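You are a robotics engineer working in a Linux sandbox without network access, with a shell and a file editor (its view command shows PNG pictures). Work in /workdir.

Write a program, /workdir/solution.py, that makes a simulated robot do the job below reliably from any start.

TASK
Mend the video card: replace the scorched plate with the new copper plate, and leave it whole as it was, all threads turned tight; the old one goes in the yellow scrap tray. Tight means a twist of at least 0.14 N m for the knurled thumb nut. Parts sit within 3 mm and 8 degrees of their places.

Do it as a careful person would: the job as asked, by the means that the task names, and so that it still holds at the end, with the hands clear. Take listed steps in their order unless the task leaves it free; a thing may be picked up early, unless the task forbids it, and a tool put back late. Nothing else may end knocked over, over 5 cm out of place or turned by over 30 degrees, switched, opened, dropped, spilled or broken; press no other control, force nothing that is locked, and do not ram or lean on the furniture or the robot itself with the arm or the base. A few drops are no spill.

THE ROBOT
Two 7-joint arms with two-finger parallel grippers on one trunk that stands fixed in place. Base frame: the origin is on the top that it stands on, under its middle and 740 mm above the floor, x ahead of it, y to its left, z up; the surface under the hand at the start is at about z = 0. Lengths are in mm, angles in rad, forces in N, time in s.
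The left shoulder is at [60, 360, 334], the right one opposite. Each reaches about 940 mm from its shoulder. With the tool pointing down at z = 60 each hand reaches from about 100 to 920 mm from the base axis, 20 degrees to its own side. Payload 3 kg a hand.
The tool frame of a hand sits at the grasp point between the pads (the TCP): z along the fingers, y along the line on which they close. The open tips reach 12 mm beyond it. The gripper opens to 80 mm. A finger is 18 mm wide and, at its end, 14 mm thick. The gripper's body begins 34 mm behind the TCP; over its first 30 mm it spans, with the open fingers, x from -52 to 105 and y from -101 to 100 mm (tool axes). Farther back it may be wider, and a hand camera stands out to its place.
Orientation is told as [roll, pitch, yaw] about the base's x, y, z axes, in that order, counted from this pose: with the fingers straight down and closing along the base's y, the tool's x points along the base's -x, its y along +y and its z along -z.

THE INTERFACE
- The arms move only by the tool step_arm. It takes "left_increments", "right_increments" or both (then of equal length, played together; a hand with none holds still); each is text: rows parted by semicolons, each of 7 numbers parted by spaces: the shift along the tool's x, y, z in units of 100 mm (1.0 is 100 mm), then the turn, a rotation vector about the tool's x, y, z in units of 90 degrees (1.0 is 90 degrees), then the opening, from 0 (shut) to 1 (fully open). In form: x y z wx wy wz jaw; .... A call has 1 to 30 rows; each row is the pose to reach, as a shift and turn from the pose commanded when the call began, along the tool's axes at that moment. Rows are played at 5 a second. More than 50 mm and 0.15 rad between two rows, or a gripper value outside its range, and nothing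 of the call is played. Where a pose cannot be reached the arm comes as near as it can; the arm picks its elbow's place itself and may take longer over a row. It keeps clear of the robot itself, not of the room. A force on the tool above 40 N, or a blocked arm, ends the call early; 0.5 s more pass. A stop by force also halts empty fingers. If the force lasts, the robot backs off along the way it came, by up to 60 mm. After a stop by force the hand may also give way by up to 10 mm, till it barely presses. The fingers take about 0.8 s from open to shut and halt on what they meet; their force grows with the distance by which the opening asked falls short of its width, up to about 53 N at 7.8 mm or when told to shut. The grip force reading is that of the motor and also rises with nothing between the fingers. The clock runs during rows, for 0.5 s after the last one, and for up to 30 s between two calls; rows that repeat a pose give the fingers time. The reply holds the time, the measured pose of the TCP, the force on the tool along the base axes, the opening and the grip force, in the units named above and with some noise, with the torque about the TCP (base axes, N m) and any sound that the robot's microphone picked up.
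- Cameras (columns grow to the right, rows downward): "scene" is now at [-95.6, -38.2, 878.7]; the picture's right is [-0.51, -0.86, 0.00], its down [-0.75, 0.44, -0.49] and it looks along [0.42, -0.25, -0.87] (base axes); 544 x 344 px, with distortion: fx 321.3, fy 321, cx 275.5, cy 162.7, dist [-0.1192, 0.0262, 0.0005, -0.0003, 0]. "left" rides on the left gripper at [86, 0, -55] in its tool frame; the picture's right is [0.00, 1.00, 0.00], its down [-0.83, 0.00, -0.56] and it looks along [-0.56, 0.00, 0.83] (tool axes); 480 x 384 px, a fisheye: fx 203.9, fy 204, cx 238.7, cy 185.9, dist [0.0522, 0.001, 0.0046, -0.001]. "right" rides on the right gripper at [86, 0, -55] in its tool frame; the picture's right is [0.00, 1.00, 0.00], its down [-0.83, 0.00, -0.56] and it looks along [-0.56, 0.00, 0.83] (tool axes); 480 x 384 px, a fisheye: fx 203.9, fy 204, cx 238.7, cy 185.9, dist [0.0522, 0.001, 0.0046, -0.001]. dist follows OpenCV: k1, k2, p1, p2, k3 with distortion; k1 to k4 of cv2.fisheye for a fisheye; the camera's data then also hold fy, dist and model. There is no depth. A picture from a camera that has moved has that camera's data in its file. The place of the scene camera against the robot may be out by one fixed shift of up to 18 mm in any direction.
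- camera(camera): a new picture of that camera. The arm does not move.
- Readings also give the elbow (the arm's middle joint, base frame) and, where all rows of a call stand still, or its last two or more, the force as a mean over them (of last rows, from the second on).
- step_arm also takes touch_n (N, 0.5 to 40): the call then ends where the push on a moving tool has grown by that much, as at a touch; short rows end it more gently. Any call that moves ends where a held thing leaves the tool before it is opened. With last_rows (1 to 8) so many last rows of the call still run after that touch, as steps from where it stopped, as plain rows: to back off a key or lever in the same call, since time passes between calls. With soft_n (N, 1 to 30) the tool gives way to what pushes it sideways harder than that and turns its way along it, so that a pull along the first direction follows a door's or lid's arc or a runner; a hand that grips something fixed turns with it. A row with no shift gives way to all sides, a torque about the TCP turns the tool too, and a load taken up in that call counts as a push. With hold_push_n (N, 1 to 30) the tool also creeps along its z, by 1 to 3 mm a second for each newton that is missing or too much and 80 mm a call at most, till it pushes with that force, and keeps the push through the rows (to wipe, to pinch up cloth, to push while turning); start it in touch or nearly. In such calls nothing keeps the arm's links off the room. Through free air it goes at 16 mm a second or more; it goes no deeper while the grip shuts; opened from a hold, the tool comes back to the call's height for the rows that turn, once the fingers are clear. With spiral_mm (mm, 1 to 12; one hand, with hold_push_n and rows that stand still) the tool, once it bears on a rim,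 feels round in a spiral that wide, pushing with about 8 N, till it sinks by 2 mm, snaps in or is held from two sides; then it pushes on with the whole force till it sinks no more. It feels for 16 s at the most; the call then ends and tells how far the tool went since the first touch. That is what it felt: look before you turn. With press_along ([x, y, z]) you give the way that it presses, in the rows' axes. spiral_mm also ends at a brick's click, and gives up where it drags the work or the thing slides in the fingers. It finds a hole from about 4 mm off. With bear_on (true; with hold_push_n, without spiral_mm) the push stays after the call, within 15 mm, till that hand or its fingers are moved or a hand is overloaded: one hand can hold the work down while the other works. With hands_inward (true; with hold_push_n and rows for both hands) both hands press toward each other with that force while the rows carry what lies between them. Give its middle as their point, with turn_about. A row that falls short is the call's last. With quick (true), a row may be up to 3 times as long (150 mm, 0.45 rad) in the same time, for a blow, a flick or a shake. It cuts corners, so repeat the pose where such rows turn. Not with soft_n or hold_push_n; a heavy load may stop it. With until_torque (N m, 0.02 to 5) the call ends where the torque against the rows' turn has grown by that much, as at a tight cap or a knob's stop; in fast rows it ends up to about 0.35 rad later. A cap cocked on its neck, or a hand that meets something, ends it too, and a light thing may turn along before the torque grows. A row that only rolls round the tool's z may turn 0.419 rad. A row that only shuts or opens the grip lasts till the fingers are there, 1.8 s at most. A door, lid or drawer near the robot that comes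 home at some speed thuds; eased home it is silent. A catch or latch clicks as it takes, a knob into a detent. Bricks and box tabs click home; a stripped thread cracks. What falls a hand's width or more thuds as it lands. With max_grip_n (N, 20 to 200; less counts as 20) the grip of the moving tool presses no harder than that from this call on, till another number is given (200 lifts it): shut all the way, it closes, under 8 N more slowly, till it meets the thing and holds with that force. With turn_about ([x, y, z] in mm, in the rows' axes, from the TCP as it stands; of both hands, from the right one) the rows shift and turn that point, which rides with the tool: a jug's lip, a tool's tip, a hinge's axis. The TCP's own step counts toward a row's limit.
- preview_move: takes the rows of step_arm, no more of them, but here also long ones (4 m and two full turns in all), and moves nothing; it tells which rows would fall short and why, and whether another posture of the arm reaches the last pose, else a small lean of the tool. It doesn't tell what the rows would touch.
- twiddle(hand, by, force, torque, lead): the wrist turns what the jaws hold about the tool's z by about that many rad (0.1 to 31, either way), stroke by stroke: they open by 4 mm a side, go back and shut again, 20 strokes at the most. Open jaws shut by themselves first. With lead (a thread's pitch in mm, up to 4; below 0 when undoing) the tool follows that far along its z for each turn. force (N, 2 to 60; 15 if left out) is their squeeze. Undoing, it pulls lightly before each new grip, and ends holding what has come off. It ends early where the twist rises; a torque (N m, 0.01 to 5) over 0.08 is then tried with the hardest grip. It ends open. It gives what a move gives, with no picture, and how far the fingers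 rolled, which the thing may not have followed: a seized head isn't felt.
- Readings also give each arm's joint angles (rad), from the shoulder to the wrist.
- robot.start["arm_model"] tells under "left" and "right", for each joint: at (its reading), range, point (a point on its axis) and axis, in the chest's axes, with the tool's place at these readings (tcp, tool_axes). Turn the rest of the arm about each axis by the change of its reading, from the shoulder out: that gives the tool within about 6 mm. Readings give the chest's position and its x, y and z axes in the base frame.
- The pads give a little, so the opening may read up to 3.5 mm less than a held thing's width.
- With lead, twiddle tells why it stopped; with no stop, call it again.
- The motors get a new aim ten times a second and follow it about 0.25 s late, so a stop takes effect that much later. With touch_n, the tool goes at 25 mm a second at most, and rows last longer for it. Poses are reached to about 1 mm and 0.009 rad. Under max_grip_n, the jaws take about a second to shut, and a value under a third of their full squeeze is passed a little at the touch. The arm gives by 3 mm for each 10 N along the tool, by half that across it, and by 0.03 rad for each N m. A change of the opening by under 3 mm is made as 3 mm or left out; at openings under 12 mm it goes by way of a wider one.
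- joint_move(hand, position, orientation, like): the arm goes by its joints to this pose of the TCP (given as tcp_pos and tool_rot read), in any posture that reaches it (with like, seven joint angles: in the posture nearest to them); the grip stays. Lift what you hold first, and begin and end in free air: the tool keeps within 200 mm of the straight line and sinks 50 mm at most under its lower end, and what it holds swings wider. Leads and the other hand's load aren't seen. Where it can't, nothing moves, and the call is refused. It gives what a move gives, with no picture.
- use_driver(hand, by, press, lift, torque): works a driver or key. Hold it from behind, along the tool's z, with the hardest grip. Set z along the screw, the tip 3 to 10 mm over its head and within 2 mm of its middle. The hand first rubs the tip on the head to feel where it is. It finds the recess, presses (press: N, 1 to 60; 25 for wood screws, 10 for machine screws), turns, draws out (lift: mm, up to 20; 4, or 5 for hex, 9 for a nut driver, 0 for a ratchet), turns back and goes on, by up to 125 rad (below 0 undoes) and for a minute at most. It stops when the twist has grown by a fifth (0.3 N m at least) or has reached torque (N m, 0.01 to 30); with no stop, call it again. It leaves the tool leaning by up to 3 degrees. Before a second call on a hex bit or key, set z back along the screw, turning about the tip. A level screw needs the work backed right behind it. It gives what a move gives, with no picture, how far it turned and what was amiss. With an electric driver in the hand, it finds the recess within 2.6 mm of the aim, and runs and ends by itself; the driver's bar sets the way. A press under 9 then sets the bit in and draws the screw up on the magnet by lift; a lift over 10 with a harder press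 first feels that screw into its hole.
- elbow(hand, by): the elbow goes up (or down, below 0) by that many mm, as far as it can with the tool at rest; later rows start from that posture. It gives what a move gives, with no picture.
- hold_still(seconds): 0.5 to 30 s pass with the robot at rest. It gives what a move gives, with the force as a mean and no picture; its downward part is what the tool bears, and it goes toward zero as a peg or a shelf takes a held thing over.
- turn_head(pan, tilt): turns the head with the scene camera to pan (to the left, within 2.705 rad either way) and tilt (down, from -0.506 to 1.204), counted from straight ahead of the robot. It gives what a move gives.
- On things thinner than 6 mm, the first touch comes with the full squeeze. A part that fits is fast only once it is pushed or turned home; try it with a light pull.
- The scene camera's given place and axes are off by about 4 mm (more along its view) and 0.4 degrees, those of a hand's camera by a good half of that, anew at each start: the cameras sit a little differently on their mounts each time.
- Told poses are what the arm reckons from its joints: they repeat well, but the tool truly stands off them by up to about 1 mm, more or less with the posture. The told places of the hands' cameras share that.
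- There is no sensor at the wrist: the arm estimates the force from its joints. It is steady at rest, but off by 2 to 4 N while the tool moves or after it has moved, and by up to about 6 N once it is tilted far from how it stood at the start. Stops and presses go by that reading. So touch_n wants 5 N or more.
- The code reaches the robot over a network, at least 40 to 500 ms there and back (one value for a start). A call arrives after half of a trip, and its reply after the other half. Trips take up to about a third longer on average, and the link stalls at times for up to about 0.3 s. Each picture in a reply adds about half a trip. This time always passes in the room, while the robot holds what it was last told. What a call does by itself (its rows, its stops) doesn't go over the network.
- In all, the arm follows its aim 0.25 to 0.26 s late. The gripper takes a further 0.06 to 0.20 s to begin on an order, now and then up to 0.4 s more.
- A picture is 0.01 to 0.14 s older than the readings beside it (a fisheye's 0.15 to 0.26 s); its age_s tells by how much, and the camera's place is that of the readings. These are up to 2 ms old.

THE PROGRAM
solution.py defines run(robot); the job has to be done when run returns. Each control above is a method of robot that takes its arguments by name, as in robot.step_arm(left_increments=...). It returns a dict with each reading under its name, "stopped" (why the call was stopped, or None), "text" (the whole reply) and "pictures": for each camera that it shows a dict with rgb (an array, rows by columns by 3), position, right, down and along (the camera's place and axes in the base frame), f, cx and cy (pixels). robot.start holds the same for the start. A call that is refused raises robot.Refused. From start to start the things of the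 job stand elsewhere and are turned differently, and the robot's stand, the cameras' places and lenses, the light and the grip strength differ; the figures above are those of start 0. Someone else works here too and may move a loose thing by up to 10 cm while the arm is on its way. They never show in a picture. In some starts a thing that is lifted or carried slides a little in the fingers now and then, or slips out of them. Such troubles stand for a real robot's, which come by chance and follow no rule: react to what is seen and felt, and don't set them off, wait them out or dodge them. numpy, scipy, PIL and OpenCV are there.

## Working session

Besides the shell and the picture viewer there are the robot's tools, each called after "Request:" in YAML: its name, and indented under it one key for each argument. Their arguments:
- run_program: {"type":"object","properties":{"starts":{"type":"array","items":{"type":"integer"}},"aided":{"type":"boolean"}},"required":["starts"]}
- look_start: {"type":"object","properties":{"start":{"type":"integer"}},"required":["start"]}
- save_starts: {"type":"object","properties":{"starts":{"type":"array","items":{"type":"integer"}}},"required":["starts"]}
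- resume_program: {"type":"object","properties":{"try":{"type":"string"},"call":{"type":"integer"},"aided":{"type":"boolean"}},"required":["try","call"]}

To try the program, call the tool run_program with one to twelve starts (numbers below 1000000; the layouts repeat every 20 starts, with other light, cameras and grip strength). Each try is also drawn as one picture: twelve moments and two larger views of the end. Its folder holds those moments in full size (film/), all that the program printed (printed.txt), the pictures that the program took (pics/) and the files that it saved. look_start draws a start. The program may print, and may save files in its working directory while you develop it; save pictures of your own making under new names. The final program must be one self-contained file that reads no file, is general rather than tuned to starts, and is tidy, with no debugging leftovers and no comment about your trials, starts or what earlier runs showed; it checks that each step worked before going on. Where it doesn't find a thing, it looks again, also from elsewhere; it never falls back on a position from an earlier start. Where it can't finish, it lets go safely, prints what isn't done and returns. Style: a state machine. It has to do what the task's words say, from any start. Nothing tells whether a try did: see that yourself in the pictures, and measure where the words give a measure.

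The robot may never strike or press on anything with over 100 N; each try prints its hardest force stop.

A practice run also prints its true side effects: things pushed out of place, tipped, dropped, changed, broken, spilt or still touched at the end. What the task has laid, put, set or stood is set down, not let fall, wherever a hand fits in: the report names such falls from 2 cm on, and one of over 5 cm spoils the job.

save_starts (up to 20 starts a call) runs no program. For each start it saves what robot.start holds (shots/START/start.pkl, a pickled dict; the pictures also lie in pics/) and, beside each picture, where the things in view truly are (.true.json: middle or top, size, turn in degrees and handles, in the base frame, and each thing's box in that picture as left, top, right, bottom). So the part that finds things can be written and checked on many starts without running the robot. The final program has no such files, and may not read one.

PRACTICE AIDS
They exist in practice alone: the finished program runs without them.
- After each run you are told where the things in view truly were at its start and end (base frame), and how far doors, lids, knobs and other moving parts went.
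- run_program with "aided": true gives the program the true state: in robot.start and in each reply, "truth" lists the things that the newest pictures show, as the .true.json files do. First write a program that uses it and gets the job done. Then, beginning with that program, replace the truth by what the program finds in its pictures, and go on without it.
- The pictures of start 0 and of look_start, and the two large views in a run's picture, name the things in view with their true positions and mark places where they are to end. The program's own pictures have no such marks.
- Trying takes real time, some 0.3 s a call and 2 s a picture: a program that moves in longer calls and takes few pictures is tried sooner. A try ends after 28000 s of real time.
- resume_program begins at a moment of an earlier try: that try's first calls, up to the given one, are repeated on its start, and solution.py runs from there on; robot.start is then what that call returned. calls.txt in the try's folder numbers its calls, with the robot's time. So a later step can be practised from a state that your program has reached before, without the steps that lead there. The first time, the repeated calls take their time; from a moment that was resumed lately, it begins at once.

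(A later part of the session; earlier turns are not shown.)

```bash
cd /workdir && cat src/55* src/60*
```

```text
# ----------------------------------------------------------------------------- the things of the job

STUD_SPACING = 86.0
STUD_TOP = 65.5
COOLER_TOP = 52.0
SEAT_TOP = 20.0
NUT_TOP = 76.0
HOLDER_TOP = 19.0
TRAY_FLOOR = 4.0
LEAFLET_WIDTH = 420.0
LEAFLET_LEAN = 0.47


def cooler_outline():
    rim = rectangle(160, 58, 4)
    sides, ends = rim[rim[:, 2] == 0], rim[(rim[:, 2] != 0) & (np.abs(rim[:, 1]) > 11)]
    fans = [wall(circle(x, 22.6, 32, -1), 0, np.nan) for x in (-33, 33)]
    return np.vstack([wall(sides, 0, -10.5), wall(ends, 0, np.nan), *fans])


def grip_pose(yaw, along, depth, pitch):
    """The tool in a part's frame, with its camera's side raised by pitch and its tips so deep under the top."""
    tip = 12 * math.cos(pitch) + 9 * math.sin(pitch)
    return level(0, 0, 0, yaw) @ level(along, 0, tip - depth) @ FINGERS_DOWN @ pose(turn=(0, pitch, 0))


class Kind:
    """A kind of thing: its size, its top face, the turn that leaves it the same, its looks and its grips.

    A thing's pose is that of the middle of its top. A grip is given as (cost, shift along it, pitch).
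    """

    def __init__(self, size, face, period, outline, channel, colour, depth=0.0, opening=80.0, grips=()):
        self.size, self.face, self.period = size, face, period
        self.outline, self.channel, self.colour = outline, channel, colour
        self.depth, self.opening = depth, opening
        self.grips = [(cost, grip_pose(yaw, along, depth, pitch)) for cost, along, pitch in grips
                      for yaw in self.same_looks()]
        self.underside = grid(*(np.linspace(-side, side, 2 + side // 20) / 2 for side in size[:2]), -size[2]).reshape(-1, 3)

    def same_looks(self):
        return np.arange(0, 2 * math.pi - 0.01, self.period or math.pi / 6)

    def fit(self, views, place, spread=LYING_FLAT, reach=6.0):
        """The pose near a guess that fits the views, and how sure it is that this thing lies there."""
        spread = tuple(spread[:5]) + (spread[5] if self.period else 1e-5,)
        place, quality = fit_outline(views, self.outline, self.channel, place, spread, reach)
        face = carry(place, grid(*(np.linspace(-side, side, 8) / 2 for side in self.face)))
        return place, quality * min(1.0, float(mean_of(colour_at(views, self.colour, face), least=8)) / 0.45)

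    def guesses(self, views, near, z, reach, count=4):
        """Poses at a height round a point where a patch of the thing's colour has about its shape."""
        step = max(2.0, self.face[1] / 12)
        offsets = np.arange(-reach - self.face[0], reach + self.face[0], step)
        points = grid(near[0] + offsets, near[1] + offsets, z)
        seen = mean_of(colour_at(views, self.colour, points), 0).astype(np.float32)
        half = math.ceil(0.75 * self.face[0] / step) + 3
        patch = grid(*[np.arange(-half, half + 1) * step] * 2)
        yaws, scores = np.arange(0, max(self.period, 0.1), 0.13), []
        for yaw in yaws:
            beyond = (np.abs(carry(level(0, 0, 0, -yaw), patch)[..., :2]) - np.array(self.face) / 2).max(-1)
            inside, round_it = beyond < 0, (beyond > step) & (beyond < 4 * step)
            scores.append(cv2.filter2D(seen, -1, (inside / inside.sum() - round_it / round_it.sum()).astype(np.float32)))
        score = np.max(scores, 0) * (norm(points[..., :2] - near[:2], axis=-1) < reach)
        for _ in range(count):
            cell = np.unravel_index(score.argmax(), score.shape)
            if score[cell] < 0.12:
                return
            yield level(*points[cell], yaws[np.argmax([layer[cell] for layer in scores])])
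            score[norm(points - points[cell], axis=-1) < 0.7 * self.face[0]] = 0

    def find(self, views, near, z, reach, spread=LYING_FLAT):
        """The pose of the thing within reach of a point, or None."""
        fits = [self.fit(views, guess, spread, 8.0) for guess in self.guesses(views, near, z, reach)]
        place, quality = max(fits, key=lambda fit: fit[1], default=(None, 0.0))
        return place if quality > SURE else None


SURE = 0.55
NUT_OUTLINE = np.vstack([wall(circle(0, 9.9, 24), 0, 0), wall(circle(0, 2.6, 8, -1), 0, 0)])
PLATE_GRIPS = [(0, 0, 0.0), (5, 0, 0.2), (10, 0, 0.4), (14, 0, 0.5), (18, 0, 0.58)]
COOLER = Kind((188, 58, 32), (160, 58), math.pi, cooler_outline(), redness, red, 28.0, 80.0,
              [(0, 0, 0.15), (3, 12, 0.2), (6, 24, 0.25), (10, 36, 0.3)])
NUT = Kind((20, 20, 24), (17, 17), 0, NUT_OUTLINE, whiteness, pale, 20.0, 38.0, [(0, 0, 0.0), (9, 0, 0.25)])
NEW_PLATE = Kind((40, 40, 6), (40, 40), math.pi / 2, wall(rectangle(40, 40, 3), 0, -6), warmth, copper,
                 4.5, 51.0, PLATE_GRIPS)
OLD_PLATE = Kind((40, 40, 6), (40, 40), math.pi / 2, wall(rectangle(40, 40, 3), 0, np.nan), warmth, brown,
                 4.5, 51.0, PLATE_GRIPS)
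TRAY = Kind((104, 104, 24), (104, 104), math.pi / 2, wall(rectangle(104, 104, 8), 0, -24), yellowness, yellow)


class Part:
    """A loose thing and where it was last seen."""

    def __init__(self, name, kind, room):
        self.name, self.kind, self.room, self.place = name, kind, room, None

    def put(self, place):
        self.place = place
        self.room.low[self.name] = Box(place, self.kind.size)

    def is_at(self, place, within):
        return norm(self.place[:3, 3] - place[:3, 3]) < within


def red_patches(view):
    """Where a view shows large red patches on a blue ground, the likeliest first."""
    count, labels = cv2.connectedComponents(cv2.dilate(red(view).astype(np.uint8), np.ones((3, 3))))
    found = []
    for label in range(1, count):
        pixels = np.argwhere(labels == label)[:, ::-1]
        middle = view.on_plane(pixels.mean(0), COOLER_TOP)
        if len(pixels) > 25 and norm(middle[:2]) < 900:
            ground = mean_of(colour_at([view], blue, middle * (1, 1, 0) + grid(*[np.linspace(-130, 130, 14)] * 2)))
            found.append((len(pixels) * (float(ground) + 0.02), middle))
    return [middle for _, middle in sorted(found, key=lambda item: -item[0])]


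def find_leaflet(views, card):
    """The pose of the middle of the leaflet's lower edge, with y pointing behind it, or None.

    Seen from the front it is a pale band of known width with the coloured table before and beside it.
    """
    step, half = 5.0, LEAFLET_WIDTH / 2
    offsets = np.arange(-600, 600, step)
    x, y = np.moveaxis(grid(np.arange(-56, 57) * step, np.arange(-8, 9) * step)[..., :2], -1, 0)
    band = (np.abs(x) < half) & (y > 0) & (y < 30)
    before = (np.abs(x) < half) & (y < 0) & (y > -30)
    beside = (np.abs(x) > half + 12) & (np.abs(y - 5) < 20)
    ground = grid(offsets, offsets)
    seen = colour_at(views, pale, carry(card, ground))
    shown, seen = np.isfinite(seen).any(0), np.nan_to_num(seen, nan=1.0).min(0)
    seen = np.where(shown, seen, 0.5).astype(np.float32)
    best, best_score = None, 0.45
    for yaw in np.arange(-0.7, 0.7, 0.02):
        cells = (carry(level(0, 0, 0, yaw), ground)[..., :2] - offsets[0]) / step
        turned = cv2.remap(seen, cells.astype(np.float32), None, cv2.INTER_LINEAR, borderValue=0.5)
        inside, *outside = (cv2.filter2D(turned, -1, (part / part.sum()).astype(np.float32))
                            for part in (band, before, beside & (x < 0), beside & (x > 0)))
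        score = inside - outside[0] - 0.25 * (outside[1] + outside[2])
        score *= (np.abs(ground[..., 0]) < 250) & (np.abs(ground[..., 1] - 210) < 160)
        cell = np.unravel_index(score.argmax(), score.shape)
        if score[cell] > best_score:
            best, best_score = card @ level(0, 0, 0, yaw) @ level(*ground[cell]), score[cell]
    return best


def leaflet_solids(edge):
    face = edge @ pose(turn=(-LEAFLET_LEAN, 0, 0)) @ level(0, 10, 300)
    return [Box(face, (LEAFLET_WIDTH + 30, 20, 300)), Box(edge @ level(0, 170, 268), (LEAFLET_WIDTH + 30, 70, 268))]


def card_solids(card):
    solids = {'board': Box(card @ level(0, 0, 18), (262, 86, 18))}
    for end in (-1, 1):
        solids[f'stud {end}'] = Box(card @ level(end * STUD_SPACING, 0, STUD_TOP), (4, 4, STUD_TOP))
        solids[f'bracket {end}'] = Box(card @ level(end * 99, 0, 28), (4, 76, 28))
    return solids


# ----------------------------------------------------------------------------- looking round and handling parts

OVERVIEW_HEIGHT = 325.0
HAND_UNDERSIDE = np.vstack([grid((-30, 0, 30), np.linspace(-100, 100, 9), -34).reshape(-1, 3),
                            grid((-9, 9), (-40, -20, 20, 40), 12).reshape(-1, 3), [(87, 0, -41), (105, 0, -41)]])
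DETOURS = [(0, 0), (4, 60), (4, -60), (8, 130), (8, -130)]
THREAD_PITCH = 0.7
FLAT_ANGLE = math.pi / 4


class Slipped(Trouble):
    """The held part has left the fingers."""


def above(tool):
    return at_height(tool, max(TRAVEL_HEIGHT, tool[2, 3] + 35))


def cheapest_first(options):
    return sorted(options, key=lambda option: option[0])


class Handling:
    """The working arm's skills: to look round, and to pick up, carry, set down, insert and turn parts."""

    def __init__(self, arm, room):
        self.arm, self.room = arm, room
        self.carried = None
        self.held = np.eye(4)
        self.chance = np.random.default_rng(0)
        self.variety = 0.0

    def varied(self, options):
        """Options by their cost, which after a trouble is shaken a little so that the next try differs."""
        return cheapest_first((cost + self.variety * self.chance.random(), *rest) for cost, *rest in options)

    def look_from(self, centre, height, yaw, back=0.0):
        """A view from above a point, or from as near to that as the arm gets; None if it gets nowhere near."""
        options = []
        for x, y, turn, lift in itertools.product((0, -50, 50, -100, 100), (0, -50, 50, -100, 100), (0, -0.4, 0.4), (0, 50)):
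            tool = level(centre[0], centre[1], height + lift, yaw + turn) @ level(back + x, y) @ FINGERS_DOWN
            options.append((math.hypot(x, y) / 5 + 15 * abs(turn) + lift / 5, [tool], tool))
        try:
            self.arm.get_ready(self.varied(options), wanted=2)
        except NoWay:
            return None
        self.arm.set_jaw(80)
        return self.arm.look()

    def look_round(self, centre, stands):
        """Views of a point from stands given as (height, yaw, step back), taken in the order nearest at hand."""
        stands, views = list(stands), []
        while stands:
            now = yaw_of(self.arm.tool @ FINGERS_DOWN)
            stands.sort(key=lambda stand: abs(wrap(stand[1] - now)))
            views.append(self.look_from(centre, *stands.pop(0)))
        views = [view for view in views if view is not None]
        if not views:
            raise NoWay('the arm can not look there')
        return views

    def carries(self, part, grips, targets, start=None):
        """The ways to bring a part from where it lies, or from a tool's pose that holds it, to targets."""
        choices = []
        for grip_cost, grip in grips:
            first = part.place @ grip if start is None else start
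            if start is not None or self.room.can_stand(self.arm.hand, first):
                lasts = [target @ grip for _, target in targets]
                for (target_cost, target), last, slack in zip(targets, lasts, self.room.hand_slack(lasts)):
                    cost = grip_cost + target_cost + 3 * gap(first, last)[1] + max(0.0, AMPLE_SLACK - slack)
                    if slack > (0 if start is None else -4):
                        choices += [(cost + detour_cost, max(0.0, AMPLE_SLACK - slack), grip, target, first, last, detour)
                                    for detour_cost, detour in DETOURS]
        for cost, counted, grip, target, first, last, detour in self.varied(choices):
            chord = last[:2, 3] - first[:2, 3]
            aside = np.array([-chord[1], chord[0]]) * detour / max(norm(chord), 60)
            underside = np.vstack([HAND_UNDERSIDE, carry(inv(grip), part.kind.underside)])
            way = self.room.skim([first, shifted(blend(first, last, 0.5), *aside), last], underside)
            path = ([above(first)] if start is None else []) + [first, *way, last, above(last)]
            yield cost - counted, path, (grip, target, way)

    def confirm(self, part, within=7.0):
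        """Looks whether a part lies where it is thought to, and notes its exact place."""
        place, quality = part.kind.fit([self.arm.look()], part.place)
        distance, angle = gap(place, part.place)
        if quality < SURE or distance > within or angle > 0.15:
            raise Trouble(f'the {part.name} is not where it was')
        part.place = place

    def straddle(self, part, grip):
        """From above a part, brings the open fingers round it."""
        arm, kind = self.arm, part.kind
        arm.move(shifted(part.place @ grip, z=kind.depth + 22), jaw=kind.opening / 80, rest=2)
        self.confirm(part)
        target = part.place @ grip
        arm.move(shifted(target, z=kind.depth + 10))
        if not arm.move(target, speed=20, rest=1, touch_n=7):
            raise Trouble(f'the fingers met something at the {part.name}')
        arm.settle(target, close=0.5)

    def holds(self, kind):
        return kind.size[1] - 5 < self.arm.width < kind.size[1] + 3

    def fetch(self, part, targets):
        """Picks a part up with a grip that lets it be brought to one of the targets."""
        arm, kind = self.arm, part.kind
        self.room.low.pop(part.name, None)
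        try:
            grip, _, way = arm.get_ready(self.carries(part, kind.grips, targets))
            self.straddle(part, grip)
            arm.set_jaw(0, max_grip_n=FULL_GRIP)
            if not self.holds(kind):
                raise Trouble(f'the fingers missed the {part.name}')
        finally:
            part.put(part.place)
        self.carried = self.room.low.pop(part.name) and part
        place, quality = kind.fit([arm.look()], part.place, reach=4.0)
        self.held = inv(arm.tool) @ (place if quality > SURE else part.place)
        start = arm.aim
        if not arm.move(at_height(start, way[0][2, 3]), speed=25, rest=1, touch_n=14) and self.holds(kind):
            arm.lower(arm.aim[2, 3] - start[2, 3] + 1)
            self.release()
            raise Stuck(f'the {part.name} does not come away')
        self.check_hold()

    def check_hold(self):
        part = self.carried
        part.place = self.arm.tool @ self.held
        if not self.holds(part.kind):
            self.carried = None
            raise Slipped(f'the {part.name} slipped out of the fingers')

    def slide(self):
        """Looks at the held part and notes how it sits; gives how far it has slid, inf where that doesn't show."""
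        kind, before = self.carried.kind, self.arm.tool @ self.held
        place, quality = kind.fit([self.arm.look()], before, ANY_POSE if kind is COOLER else LYING_FLAT, 8.0)
        if quality < SURE:
            return math.inf
        self.held = inv(self.arm.tool) @ place
        return norm(carry(place, kind.underside) - carry(before, kind.underside), axis=-1).max()

    def bring(self, targets):
        """Carries the held part to above one of the targets, and gives that."""
        arm = self.arm
        _, target, way = arm.way_on(self.carries(self.carried, [(0, inv(self.held))], targets, arm.aim))
        arrived = arm.move(*way, speed=110, rest=2)
        self.check_hold()
        if not arrived:
            raise Trouble(f'the {self.carried.name} was held up on its way')
        return target

    def height_over(self, target):
        return (self.arm.tool @ self.held)[2, 3] - target[2, 3]

    def set_down(self, target):
        """Lowers the held part till it stands on something, and lets go."""
        arm = self.arm
        if not arm.lower(max(1.0, self.height_over(target) - 10), 6, speed=25):
            arm.lower(25, 6, speed=12)
        self.check_hold()
        self.release()

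    def release(self):
        arm, part = self.arm, self.carried
        part.put(arm.tool @ self.held)
        self.carried = None
        arm.set_jaw(part.kind.opening)
        arm.move(shifted(arm.aim, z=part.kind.depth + 22), speed=60, rest=2)

    def insert(self, target, entry, play):
        """Lowers the held part into a seat that begins so high above its target; tells whether it is home."""
        arm, kind = self.arm, self.carried.kind
        ready = shifted(target, z=entry + 4) @ inv(self.held)
        arm.move(shifted(ready, z=4), ready, speed=40, rest=1, touch_n=7)
        arm.settle(ready, lever=kind.size[0] / 2)
        if not arm.lower(min(entry + 8, 12), speed=8) and entry > 4:
            arm.lower(entry - 4, speed=15)
        self.check_hold()
        if self.height_over(target) > play:
            arm.feel_round(3)
            self.check_hold()
        return self.height_over(target) <= play

    def take_up_turning(self, nut, way):
        """Brings the open fingers round a nut with as much room to turn as can be had; gives the stroke."""
        options = []
        for flats, (cost, grip) in itertools.product(range(1, 7), nut.kind.grips):
            if cost == 0:
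                tool, stroke = nut.place @ grip, way * flats * FLAT_ANGLE
                options.append((22 / flats ** 0.7, [above(tool), tool, *rolled(tool, stroke)], (grip, stroke)))
        grip, stroke = self.arm.get_ready(self.varied(options))
        self.straddle(nut, grip)
        return stroke

    def turn(self, start, stroke, squeeze, **options):
        """Shuts the fingers on the nut and turns it, following its thread; gives how far the hand rolled."""
        arm = self.arm
        tools = [start] + rolled(start, stroke, -stroke * THREAD_PITCH / (2 * math.pi))
        arm.play([(tool, 0.0) for tool in tools + tools[-1:]], max_grip_n=squeeze, **options)
        if not self.holds(NUT):
            raise Trouble('the fingers missed the nut')
        return wrap(turn_of(inv(start) @ arm.tool)[2] - stroke / 2) + stroke / 2

    def wind_back(self, start, turned):
        """Opens the fingers and rolls back; gives the start of the next stroke."""
        arm, jaw = self.arm, 32 / 80
        start = shifted(start, z=-turned * THREAD_PITCH / (2 * math.pi))
        tools = rolled(start, turned)[::-1] if abs(turned) > 0.01 else []
        if not arm.play([(arm.aim, jaw)] + [(tool, jaw) for tool in tools + [start]]):
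            raise Trouble('the hand was held up at the nut')
        return start


class Stuck(Trouble):
    """A part does not come away from where it sits."""
```

```bash
cd /workdir && cat src/70* && cat dev/tail.py dev/build.sh dev/only_survey.py dev/rl.py dev/lib.py
```

```text
# ----------------------------------------------------------------------------- the job

MOST_TROUBLES_IN_A_STEP = 6
MOST_TROUBLES = 20
NUT_LOOSE_TOP = 81.0
TIGHT_TWIST = 0.24


class State(enum.Enum):
    SURVEY = 'find the card, the tray and the copper plate'
    UNDO_NUT = 'undo the thumb nuts'
    PARK_NUT = 'take the thumb nuts off'
    PARK_COOLER = 'take the cooler off'
    SCRAP_OLD_PLATE = 'put the scorched plate in the tray'
    FIT_NEW_PLATE = 'fit the copper plate'
    SEAT_COOLER = 'put the cooler back'
    SET_NUT = 'put the thumb nuts back'
    TIGHTEN_NUT = 'turn the thumb nuts tight'
    INSPECT = 'check the card'
    DONE = 'done'


class Job:
    """The state machine. Each state's method does one step, checks it and gives the next state."""

    def __init__(self, robot):
        self.robot, self.room = robot, Room()
        self.arms = {hand: Arm(robot, hand, self.room) for hand in SIDE}
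        self.hand = Handling(self.arms['right'], self.room)
        self.card, self.views = None, []
        self.cooler = Part('cooler', COOLER, self.room)
        self.old_plate = Part('scorched plate', OLD_PLATE, self.room)
        self.new_plate = Part('copper plate', NEW_PLATE, self.room)
        self.tray = Part('tray', TRAY, self.room)
        self.nuts = [Part(name, NUT, self.room) for name in ('first nut', 'second nut')]
        self.nut_index = 0

    @property
    def arm(self):
        return self.hand.arm

    @property
    def nut(self):
        return self.nuts[self.nut_index]

    def on_card(self, z, along=0.0):
        return self.card @ level(along, 0, z)

    def on_stud(self, z, index=None):
        return self.on_card(z, STUD_SPACING * (1, -1)[self.nut_index if index is None else index])

    def run(self):
        state, troubles = State.SURVEY, []
        while state is not State.DONE:
            try:
                state = getattr(self, state.name.lower())()
                self.hand.variety = 0.0
            except (Trouble, self.robot.Refused) as trouble:
                print(f'{state.value}: {trouble}')
                troubles.append(state)
                if troubles.count(state) > MOST_TROUBLES_IN_A_STEP or len(troubles) > MOST_TROUBLES:
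                    break
                break
        self.finish(state)

    def finish(self, state):
        self.arm.rise(200)
        print('The card is mended.' if state is State.DONE else 'Not done: ' + state.value)

    # ---- finding things

    def use(self, hand):
        """Makes one arm the working one, with the other out of its way."""
        self.arms[other(hand)].stand_by()
        self.hand.arm = self.arms[hand]

    def head_views(self):
        yield View(self.robot.camera(camera='scene')['pictures']['scene'])
        for arm in self.arms.values():
            arm.stand_by()
        for pan, tilt in ((0, 1.2), (-0.9, 1.1), (0.9, 1.1), (0, 0.8), (-1.8, 1.1), (1.8, 1.1)):
            self.robot.turn_head(pan=pan, tilt=tilt)
            yield View(self.robot.camera(camera='scene')['pictures']['scene'])

    def overview(self, centre):
        yaw = yaw_of(self.arm.tool @ FINGERS_DOWN)
        return self.hand.look_round(centre, [(OVERVIEW_HEIGHT, yaw + i * math.pi / 2, 0) for i in range(4)])

    def find_card(self):
        for head_view in self.head_views():
            for spot in red_patches(head_view)[:1]:
                self.use(min(SIDE, key=lambda hand: norm(spot - shoulder(hand))))
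                self.views = self.overview(spot)
                place = COOLER.find(self.views, spot, COOLER_TOP, 200)
                if place is not None:
                    return at_height(place, 0), head_view
        raise Trouble('the card is not to be seen')

    def ease(self, hand):
        """How well an arm reaches the places of the job."""
        room = copy.copy(self.room)
        room.low, room.joints = {}, {side: rest_posture(side) for side in SIDE}
        parts = [self.cooler, self.new_plate, self.old_plate, *self.nuts]
        reached = [np.mean([room.can_stand(hand, part.place @ grip) for _, grip in part.kind.grips]) for part in parts]
        reached.append(np.mean([room.can_stand(hand, self.tray.place @ grip) for _, grip in OLD_PLATE.grips]))
        return float(np.log(np.array(reached) + 0.001).sum())

    def note_card(self, card):
        self.card = card
        self.room.work = card[:2, 3]
        self.room.low.update(card_solids(card))
        self.cooler.put(self.on_card(COOLER_TOP))
        self.old_plate.put(self.on_card(SEAT_TOP))
        for index, nut in enumerate(self.nuts):
            nut.put(self.on_stud(NUT_TOP, index))

    def calibrate(self):
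        """Corrects the working camera's mount from close views of the cooler, and gives that one's pose."""
        place, yaw = self.cooler.place, yaw_of(self.cooler.place)
        low = max(TRAVEL_HEIGHT, place[2, 3] + 65)
        stands = [(low, yaw, 20), (low, yaw + math.pi, 20), (low, yaw + math.pi / 2, 45), (low, yaw - math.pi / 2, 45),
                  (low + 70, yaw + 0.3, 70), (low + 70, yaw + math.pi + 0.3, 0)]
        views = self.hand.look_round(place[:2, 3], stands)
        place, quality, shift = fit_outline(views, COOLER.outline, COOLER.channel, place, calibrate=True)
        if quality < 0.7 or len(views) < 4:
            raise Trouble('the cooler does not show clearly')
        self.arm.lens_shift = shift
        return place

    def parking_spots(self, part):
        """Free places on the mat for a part, as (cost, pose)."""
        step, kind = 5, part.kind
        xs, ys = np.arange(-380, 381, step), np.arange(-280, 281, step)
        ground = carry(self.card, grid(xs, ys))
        mat = (np.nan_to_num(colour_at(self.views, blue, ground)).max(0) > 0.5).astype(np.uint8)
        inside = cv2.distanceTransform(cv2.morphologyEx(mat, cv2.MORPH_CLOSE, np.ones((3, 3))), cv2.DIST_L2, 5) * step
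        others = [solid for name, solid in self.room.low.items() if name != part.name] + self.room.tall
        free = np.min([solid.ground_distance(ground) for solid in others], 0)
        room = np.minimum(free, 2 * inside + 20) * (inside > 8)
        spots = []
        for yaw in (0, math.pi / 2, 0.5, -0.5) if kind is COOLER else (0,):
            cells = grid(np.arange(0, len(xs), 2), np.arange(0, len(ys), 2))[..., :2].reshape(-1, 2)
            under = np.round(cells[:, None] + carry(level(0, 0, 0, yaw), kind.underside)[:, :2] / step).astype(int)
            least = room[np.clip(under[..., 1], 0, len(ys) - 1), np.clip(under[..., 0], 0, len(xs) - 1)].min(-1)
            where = np.stack([xs[0], ys[0]]) + cells * step
            source = carry(inv(self.card), part.place[:3, 3])[:2]
            cost = np.maximum(70 - least, 0) / 4 + norm(where - source, axis=-1) / 50 + norm(where, axis=-1) / 100
            cost[(least < 30) | (norm(where, axis=-1) > 340)] = np.inf
            for _ in range(4 if kind is COOLER else 10):
                best = cost.argmin()
                if np.isfinite(cost[best]):
                    spots.append((cost[best], self.card @ level(*where[best], kind.size[2], yaw)))
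                    cost[norm(where - where[best], axis=-1) < 55] = np.inf
        if not spots:
            raise Trouble('there is no free place on the mat')
        cheapest = min(cost for cost, _ in spots)
        return any_way_round(kind, [(cost - cheapest, spot) for cost, spot in spots])

    def tray_spots(self):
        floor = at_height(self.tray.place, TRAY_FLOOR + OLD_PLATE.size[2])
        return any_way_round(OLD_PLATE, [(0, floor), (2, floor @ level(0, 0, 0, math.pi / 4))])

    # ---- the states

    def survey(self):
        self.room.work = None
        for arm in self.arms.values():
            arm.rise(OVERVIEW_HEIGHT + 20)
        card, head_view = self.find_card()
        tray = TRAY.find(self.views, card[:3, 3], TRAY.size[2], 450)
        plate = NEW_PLATE.find(self.views, card[:3, 3], HOLDER_TOP, 420)
        if tray is None or plate is None:
            raise Trouble('the tray or the copper plate is not to be seen')
        if (inv(card) @ tray)[1, 3] < 0:
            card = card @ level(0, 0, 0, math.pi)
        leaflet = find_leaflet(self.views + [head_view], card)
        if leaflet is None:
            raise Trouble('the leaflet is not to be seen')
        self.room.tall = leaflet_solids(leaflet)
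        self.tray.put(tray)
        self.new_plate.put(plate)
        self.note_card(card)
        self.use(max(SIDE, key=self.ease))
        self.note_card(at_height(self.calibrate(), 0))
        return State.UNDO_NUT

    def undo_nut(self):
        hand, arm, nut = self.hand, self.arm, self.nut
        stroke = hand.take_up_turning(nut, -1)
        start, turns = arm.aim, 0.0
        while turns < 14:
            turned = hand.turn(start, stroke, 45)
            turns -= turned / (2 * math.pi)
            nut.put(at_height(nut.place, min(NUT_LOOSE_TOP, nut.place[2, 3] - turned * THREAD_PITCH / (2 * math.pi))))
            if nut.place[2, 3] > NUT_LOOSE_TOP - 1:
                before, z = arm.aim, arm.tool[2, 3]
                arm.move(shifted(before, z=4), rest=2)
                loose = arm.tool[2, 3] - z > 2.2
                arm.move(before)
                if loose:
                    arm.set_jaw(NUT.opening)
                    return State.PARK_NUT
            start = hand.wind_back(start, turned)
        raise Trouble('the nut does not come off')

    def park(self, part):
        hand = self.hand
        spots = self.parking_spots(part)
        hand.fetch(part, spots)
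        if part is self.cooler:
            hand.slide()
        spot = hand.bring(spots)
        hand.set_down(spot)
        part.put(level(*part.place[:2, 3], spot[2, 3], yaw_of(part.place)))
        hand.confirm(part, 12)
        part.put(part.place)

    def park_nut(self):
        self.room.low['kept for the cooler'] = Box(self.cooler_spot(), COOLER.size)
        self.park(self.nut)
        del self.room.low['kept for the cooler']
        if self.nut_index == 0:
            self.nut_index = 1
            return State.UNDO_NUT
        return State.PARK_COOLER

    def cooler_spot(self):
        low = self.room.low
        self.room.low = {name: solid for name, solid in low.items() if 'nut' not in name and 'cooler' not in name}
        try:
            options = self.hand.carries(self.cooler, COOLER.grips, self.parking_spots(self.cooler))
            plans = self.room.plans(self.arm.hand, options, 2)
        finally:
            self.room.low = low
        if not plans:
            raise NoWay('there is no place for the cooler')
        return plans[0][2][1]

    def park_cooler(self):
        self.park(self.cooler)
        return State.SCRAP_OLD_PLATE

    def scrap_old_plate(self):
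        hand = self.hand
        hand.fetch(self.old_plate, self.tray_spots())
        spot = hand.bring(self.tray_spots())
        hand.confirm(self.tray, 12)
        hand.set_down(spot)
        self.arm.look()
        return State.FIT_NEW_PLATE

    def fit_new_plate(self):
        hand = self.hand
        seats = any_way_round(NEW_PLATE, [(0, self.on_card(SEAT_TOP))])
        hand.fetch(self.new_plate, seats)
        seat = hand.bring(seats)
        if hand.slide() > 1.5:
            raise Trouble('the plate slid in the fingers')
        if not hand.insert(seat, 3, 1.5):
            raise Trouble('the plate does not go into its seat')
        hand.release()
        hand.confirm(self.new_plate, 3)
        return State.SEAT_COOLER

    def seat_cooler(self):
        hand = self.hand
        seats = [(0, self.on_card(COOLER_TOP))]
        hand.fetch(self.cooler, seats)
        hand.slide()
        seat = hand.bring(seats)
        if hand.slide() > 2.5:
            raise Trouble('the cooler slid in the fingers')
        if not hand.insert(seat, STUD_TOP - SEAT_TOP, 1.8):
            raise Trouble('the cooler does not go onto its studs')
        hand.release()
        self.cooler.put(seat)
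        hand.confirm(self.cooler, 3)
        self.nut_index = 1
        return State.SET_NUT

    def set_nut(self):
        hand, nut = self.hand, self.nut
        seats = any_way_round(NUT, [(0, self.on_stud(NUT_LOOSE_TOP))])
        hand.fetch(nut, seats)
        seat = hand.bring(seats)
        if hand.slide() > 1.5:
            raise Trouble('the nut slid in the fingers')
        if not hand.insert(seat, STUD_TOP + NUT.size[2] - NUT_LOOSE_TOP, 3.5):
            raise Trouble('the nut does not go onto its stud')
        hand.release()
        nut.put(seat)
        return State.TIGHTEN_NUT

    def tighten_nut(self):
        hand, arm, nut = self.hand, self.arm, self.nut
        stroke = hand.take_up_turning(nut, 1)
        start, turns, stops = arm.aim, 0.0, 0
        while turns < 12 and stops < 3:
            turned = hand.turn(start, stroke, 45 if stops else 28, until_torque=TIGHT_TWIST)
            stops = stops + 1 if arm.stopped else 0
            turns += turned / (2 * math.pi)
            held = arm.twist
            arm.set_jaw(32)
            print('  stroke %.2f turns %.2f twist %.2f %.2f' % (turned, turns, held, arm.twist), stops)
            start = hand.wind_back(start, turned)
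        nut.put(self.on_stud(NUT_TOP))
        if self.nut_index == 1:
            self.nut_index = 0
            return State.SET_NUT
        return State.INSPECT

    def inspect(self):
        return State.DONE


def any_way_round(kind, targets):
    return [(cost, target @ level(0, 0, 0, yaw)) for cost, target in targets for yaw in kind.same_looks()]


def run(robot):
    Job(robot).run()


# ---- development tracing
import pickle, time, traceback
np.set_printoptions(linewidth=220, suppress=True, precision=2)
LOG, TR = [], open('trace.txt', 'w')
def rep(m): return np.r_[m[:3, 3], np.degrees(turn_of(m))].round(2)
def trace(*a): print(*a, file=TR, flush=True)
class Spy:
    def __init__(self, robot):
        self.r, self.start, self.Refused, self.n, self.clock, self.truth = robot, robot.start, robot.Refused, 0, 0, {}
    def __getattr__(self, name):
        f = getattr(self.r, name)
        def call(**k):
            self.n += 1
            try: r = f(**k)
            except self.Refused as e:
                trace('   #%d' % self.n, name, 'REFUSED', str(e)[:200]); raise
            self.clock = r.get('clock', self.clock)
            T = r.get('truth') or []
            T = [t for t in (T if isinstance(T, list) else T['things']) if 'centre' in t]
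            if name == 'camera':
                arm = JOB.arms.get(k['camera'])
                LOG.append(dict(n=self.n, cam=k['camera'], pic=r['pictures'][k['camera']], truth=T, state=STATE[0], tool=arm and arm.tool.copy(), width=arm and arm.width, shift=arm and arm.lens_shift.copy()))
                trace('   #%d picture %d' % (self.n, len(LOG) - 1), '; '.join('%s %s y%s t%s' % (t['name'].split()[0] if 'plate' in t['name'] else t['name'].split()[-1], t['centre'], t['yaw'], t['tilt']) for t in T if any(w in t['name'] for w in WATCH[0])))
            elif name == 'preview_move':
                if 'short' in r['text']: trace('   #%d preview' % self.n, r['text'][:230])
            else:
                h = k.get('hand') or ('left' if 'left_increments' in k else 'right')
                opt = {a: b for a, b in k.items() if 'incr' not in a and a not in ('hand', 'position', 'orientation', 'like', 'press_along')}
                rows = k.get(h + '_increments', '').count(';') + 1
                extra = ' | '.join(l for l in r['text'].split('\n') if not l.startswith(('left', 'right', 'chest', 'head', 'clock')))[:260]
                trace('   #%d t%.0f %s %s' % (self.n, self.clock, h[0], 'rows%d' % rows if name == 'step_arm' else name), opt or '', r[h + '_tcp_pos'], r[h + '_tool_rot'], 'F', r[h + '_force'], 'Mz', r[h + '_moment'][2], 'w', r[h + '_grip_width'], r[h + '_joint angles'] if name == 'joint_move' else '', extra)
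            return r
        return call
STATE, WATCH = [''], [()]
def wrap_method(cls, name, before=None, after=None):
    f = getattr(cls, name)
    def g(self, *a, **k):
        if before: before(self, *a, **k)
        t0 = time.process_time()
        r = f(self, *a, **k)
        if after: after(self, r, time.process_time() - t0, *a, **k)
        return r
    setattr(cls, name, g)
for _s in State:
    if hasattr(Job, _s.name.lower()):
        def _b(self, _s=_s):
            STATE[0] = _s.name; trace('==', _s.name, self.nut_index, self.arm.hand, 't%.0f' % self.robot.clock)
            WATCH[0] = ('nut',) if 'NUT' in _s.name else ('shroud', 'sink', 'fan') if 'COOLER' in _s.name else ('scorched', 'tray') if 'OLD' in _s.name else ('copper',) if 'NEW' in _s.name else ()
        wrap_method(Job, _s.name.lower(), _b)
KINDS = {id(v): k for k, v in globals().items() if isinstance(v, Kind)}
wrap_method(Kind, 'fit', after=lambda s, r, t, views, place, *a, **k: trace('  fit', KINDS[id(s)], len(views), rep(r[0]), 'q%.2f' % r[1], 'moved', rep(inv(place) @ r[0])))
wrap_method(Room, 'plans', after=lambda s, r, t, *a, **k: trace('  plans', len(r), '%.1fs' % t, *([r[0][0], 'slack %.1f' % s.slack_along(a[0], [r[0][0]], r[0][1][:1] + densify(r[0][1], 30, 0.3))[0]] if r else [])))
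wrap_method(Handling, 'slide', after=lambda s, r, t: trace('  slide %.2f' % r, rep(s.held)))
wrap_method(Handling, 'insert', after=lambda s, r, t, target, *a: trace('  insert', r, 'over %.2f' % s.height_over(target), rep(inv(target) @ s.arm.tool @ s.held)))
wrap_method(Job, 'calibrate', after=lambda s, r, t: trace('  calibrated', rep(r), s.arm.lens_shift * [1, 1, 1, 1000, 1000, 1000]))
wrap_method(Job, 'ease', after=lambda s, r, t, h: trace('  ease', h, round(r, 1), '%.1fs' % t))
_leaf = find_leaflet
def find_leaflet(views, card):
    r = _leaf(views, card); trace('  leaflet', None if r is None else rep(r @ level(0, 96.5))); return r
_print = print
def print(*a, **k):
    _print(*a, **k)
    if 'file' not in k: _print('PRINT', *a, file=TR, flush=True)
def run(robot):
    global JOB
    spy = Spy(robot); JOB = Job(spy)
    try: JOB.run()
    except Exception:
        trace(traceback.format_exc()); _print(traceback.format_exc()[-600:])
    finally:
        pickle.dump(LOG, open('log.pkl', 'wb')); _print('end t%.0f calls %d' % (spy.clock, spy.n))
#!/bin/bash
# build.sh dev|final [extra files]
cd /workdir; mode=$1; shift
if [ $mode = final ]; then cat src/*.py > solution.py; else cat src/*.py dev/tail.py "$@" > solution.py; fi
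python3 -m py_compile solution.py && wc -l solution.py
def _stop(self): return State.DONE
Job.undo_nut = _stop
exec(open('/workdir/dev/vlib.py').read())
def views(run):
    out=[]
    for l in pickle.load(open(f'/workdir/runs/{run}/log.pkl','rb')):
        v=View(l['pic'],np.zeros(6) if l['shift'] is None else l['shift'],l['tool'],l['width'] or 80); v.raw=l['pic']['rgb']; v.truth=l['truth']; v.state=l['state']; v.n=l['n']; out.append(v)
    return out
def tagged(v,i,sc=1):
    im=cv2.resize(v.raw[:,:,::-1],None,fx=sc,fy=sc,interpolation=cv2.INTER_CUBIC); cv2.putText(im,'%d %s'%(i,v.state),(5,20),0,0.6,(0,255,255),1); return im
if __name__=='__main__' and len(sys.argv)>2 and sys.argv[0].endswith('rl.py'):
    V=views(sys.argv[1]); idx=eval(sys.argv[2]); sc=float(sys.argv[3]) if len(sys.argv)>3 else 1
    sheet([tagged(V[i],i,sc) for i in idx],int(sys.argv[4]) if len(sys.argv)>4 else 4)
import glob,sys,json,pickle,time
for _f in sorted(glob.glob('/workdir/src/*.py')):
    exec(compile(open(_f).read(),_f,'exec'))
np.set_printoptions(linewidth=200,suppress=True,precision=2)
def trace(*a): pass
LEAF={15:None,16:None}
def layout(i):
    T=[]
    for f in glob.glob(f'/workdir/shots/{i}/pics/*.true.json'): T+=json.load(open(f))['things']
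    out={}
    for t in T:
        if 'centre' in t: out.setdefault(t['name'],level(*t['centre'],math.radians(t['yaw'])))
    return out
```

```bash
cd /workdir && cat dev/vlib.py dev/t4.py && ls runs | tail -20 && python3 dev/rl.py 013_start13 "[0,1,2,3,4]" 1 3 && cat shots/13/pics/000_scene.true.json | head -c 3500
```

```text
exec(open('/workdir/dev/lib.py').read())
def mount():
    s=pickle.load(open('/workdir/shots/0/start.pkl','rb'))
    t=pose(s['right_tcp_pos'],Rotation.from_euler('xyz',s['right_tool_rot']).as_rotvec())@FINGERS_DOWN
    return inv(t)@View(s['pictures']['right']).told
MOUNT=mount()
def load(run,width=80):
    out=[]
    for l in pickle.load(open(f'/workdir/runs/{run}/log.pkl','rb')):
        p=l[2]['pictures'][l[1]]; v=View(p,width=width)
        if l[1]!='scene': v.tool=v.told@inv(MOUNT)
        v.tag=l[0]; v.raw=p['rgb']; tr=l[2].get('truth'); v.truth=tr if tr is None or isinstance(tr,list) else tr['things']
        out.append(v)
    return out
def draw(v,outline,place,sc=2,col=(0,255,0),im=None):
    if im is None: im=cv2.resize(v.raw[:,:,::-1],None,fx=sc,fy=sc,interpolation=cv2.INTER_CUBIC)
    pts,_=outline_seen(outline,place,v)
    for p in v.project(carry(place,pts)): cv2.circle(im,tuple(np.round(((p+0.5)*sc-0.5)*8).astype(int)),8,col,-1,cv2.LINE_AA,3)
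    return im
def sheet(ims,cols,path='/workdir/tmp/m.png'):
    h=max(a.shape[0] for a in ims); w=max(a.shape[1] for a in ims)
    ims=[cv2.copyMakeBorder(a,0,h-a.shape[0],0,w-a.shape[1],0) for a in ims]
    while len(ims)%cols: ims.append(ims[0]*0)
    cv2.imwrite(path,np.vstack([np.hstack(ims[i:i+cols]) for i in range(0,len(ims),cols)]))
def rep(m): return np.r_[m[:3,3],np.degrees(turn_of(m))].round(2)
exec(open('/workdir/dev/vlib.py').read())
for i in range(20):
    s=pickle.load(open(f'shots/{i}/start.pkl','rb')); L=layout(i); c=L['fan shroud']@level(0,0,-37)
    V=[]
    for cam,p in s['pictures'].items():
        v=View(p)
        if cam!='scene': v.tool=v.told@inv(MOUNT)
        V.append(v)
        if cam=='scene': sv=v
    t0=time.time(); P=red_patches(sv); e=find_leaflet(V,c); 
    tr=L.get('video card leaflet'); tr=None if tr is None else at_height(tr@level(0,-96.5),0)
    print(i,[carry(inv(c),p)[:2].round() for p in P[:2]], None if e is None else rep(inv(c if tr is None else tr)@e)[[0,1,5]], round(time.time()-t0,2))
008_start7
009_start12
009_start5
009_start7
009_start8
010_start18
010_start27
010_start32
011_start32
012_start32
013_start0
013_start11
013_start13
013_start15
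013_start16
013_start17
013_start18
013_start19
013_start4
013_start5
{"time_s": 0.0, "things": [{"name": "copper plate", "centre": [145.0, -585.0, 16.0], "size": [40.0, 40.0, 6.0], "yaw": -118.0, "tilt": 0, "foot_top_z": [13.0, 19.0]}, {"name": "wide heat sink", "centre": [245.0, -380.0, 30.0], "size": [188.0, 58.0, 20.0], "yaw": -90.0, "tilt": 0, "foot_top_z": [20.0, 40.0]}, {"name": "card fan", "centre": [245.0, -347.0, 42.0], "size": [52.0, 52.0, 12.0], "yaw": -90.0, "tilt": 0, "foot_top_z": [36.0, 48.0], "box": [270, 170, 280, 180]}, {"name": "card fan", "centre": [245.0, -413.0, 42.0], "size": [52.0, 52.0, 12.0], "yaw": -90.0, "tilt": 0, "foot_top_z": [36.0, 48.0]}, {"name": "fan shroud", "centre": [245.0, -380.0, 37.0], "size": [188.0, 58.0, 29.0], "yaw": -90.0, "tilt": 0, "foot_top_z": [23.0, 52.0], "box": [260, 152, 297, 191]}, {"name": "knurled thumb nut", "centre": [245.0, -294.0, 64.0], "size": [20.0, 20.0, 24.0], "yaw": -90.0, "tilt": 0, "foot_top_z": [52.0, 76.0], "box": [261, 177, 267, 185]}, {"name": "knurled thumb nut", "centre": [245.0, -466.0, 64.0], "size": [20.0, 20.0, 24.0], "yaw": -90.0, "tilt": 0, "foot_top_z": [52.0, 76.0]}, {"name": "yellow scrap tray", "top": [366.0, -668.0, 4.0], "size": [98.0, 98.0], "yaw": 90.0}, {"name": "video card leaflet", "centre": [442.0, -350.0, 133.0], "size": [420.0, 193.0, 265.0], "yaw": -76.0, "tilt": 0, "foot_top_z": [0.0, 265.0], "box": [175, 58, 295, 199]}, {"name": "white keycap", "centre": [339.0, 92.0, 6.0], "size": [18.0, 18.0, 12.0], "yaw": -83.0, "tilt": 0, "foot_top_z": [0.0, 13.0], "box": [151, 231, 159, 239]}, {"name": "yellow keycap", "centre": [341.0, 141.0, 6.0], "size": [18.0, 18.0, 12.0], "yaw": -84.0, "tilt": 0, "foot_top_z": [0.0, 13.0], "box": [137, 240, 146, 247]}, {"name": "yellow scrap tray",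 "centre": [366.0, -668.0, 12.0], "size": [104.0, 104.0, 24.0], "yaw": -90.0, "tilt": 0, "foot_top_z": [0.0, 24.0], "box": [299, 103, 335, 133]}, {"name": "red keycap", "centre": [285.0, 89.0, 6.0], "size": [18.0, 18.0, 12.0], "yaw": -94.0, "tilt": 0, "foot_top_z": [0.0, 13.0], "box": [159, 243, 167, 252]}, {"name": "keypad leaflet", "centre": [559.0, 320.0, 133.0], "size": [420.0, 193.0, 265.0], "yaw": -90.0, "tilt": 0, "foot_top_z": [0.0, 265.0], "box": [-18, 138, 137, 294]}, {"name": "teal keycap", "centre": [339.0, 194.0, 6.0], "size": [18.0, 18.0, 12.0], "yaw": -77.0, "tilt": 0, "foot_top_z": [0.0, 13.0], "box": [123, 249, 132, 258]}]}
```

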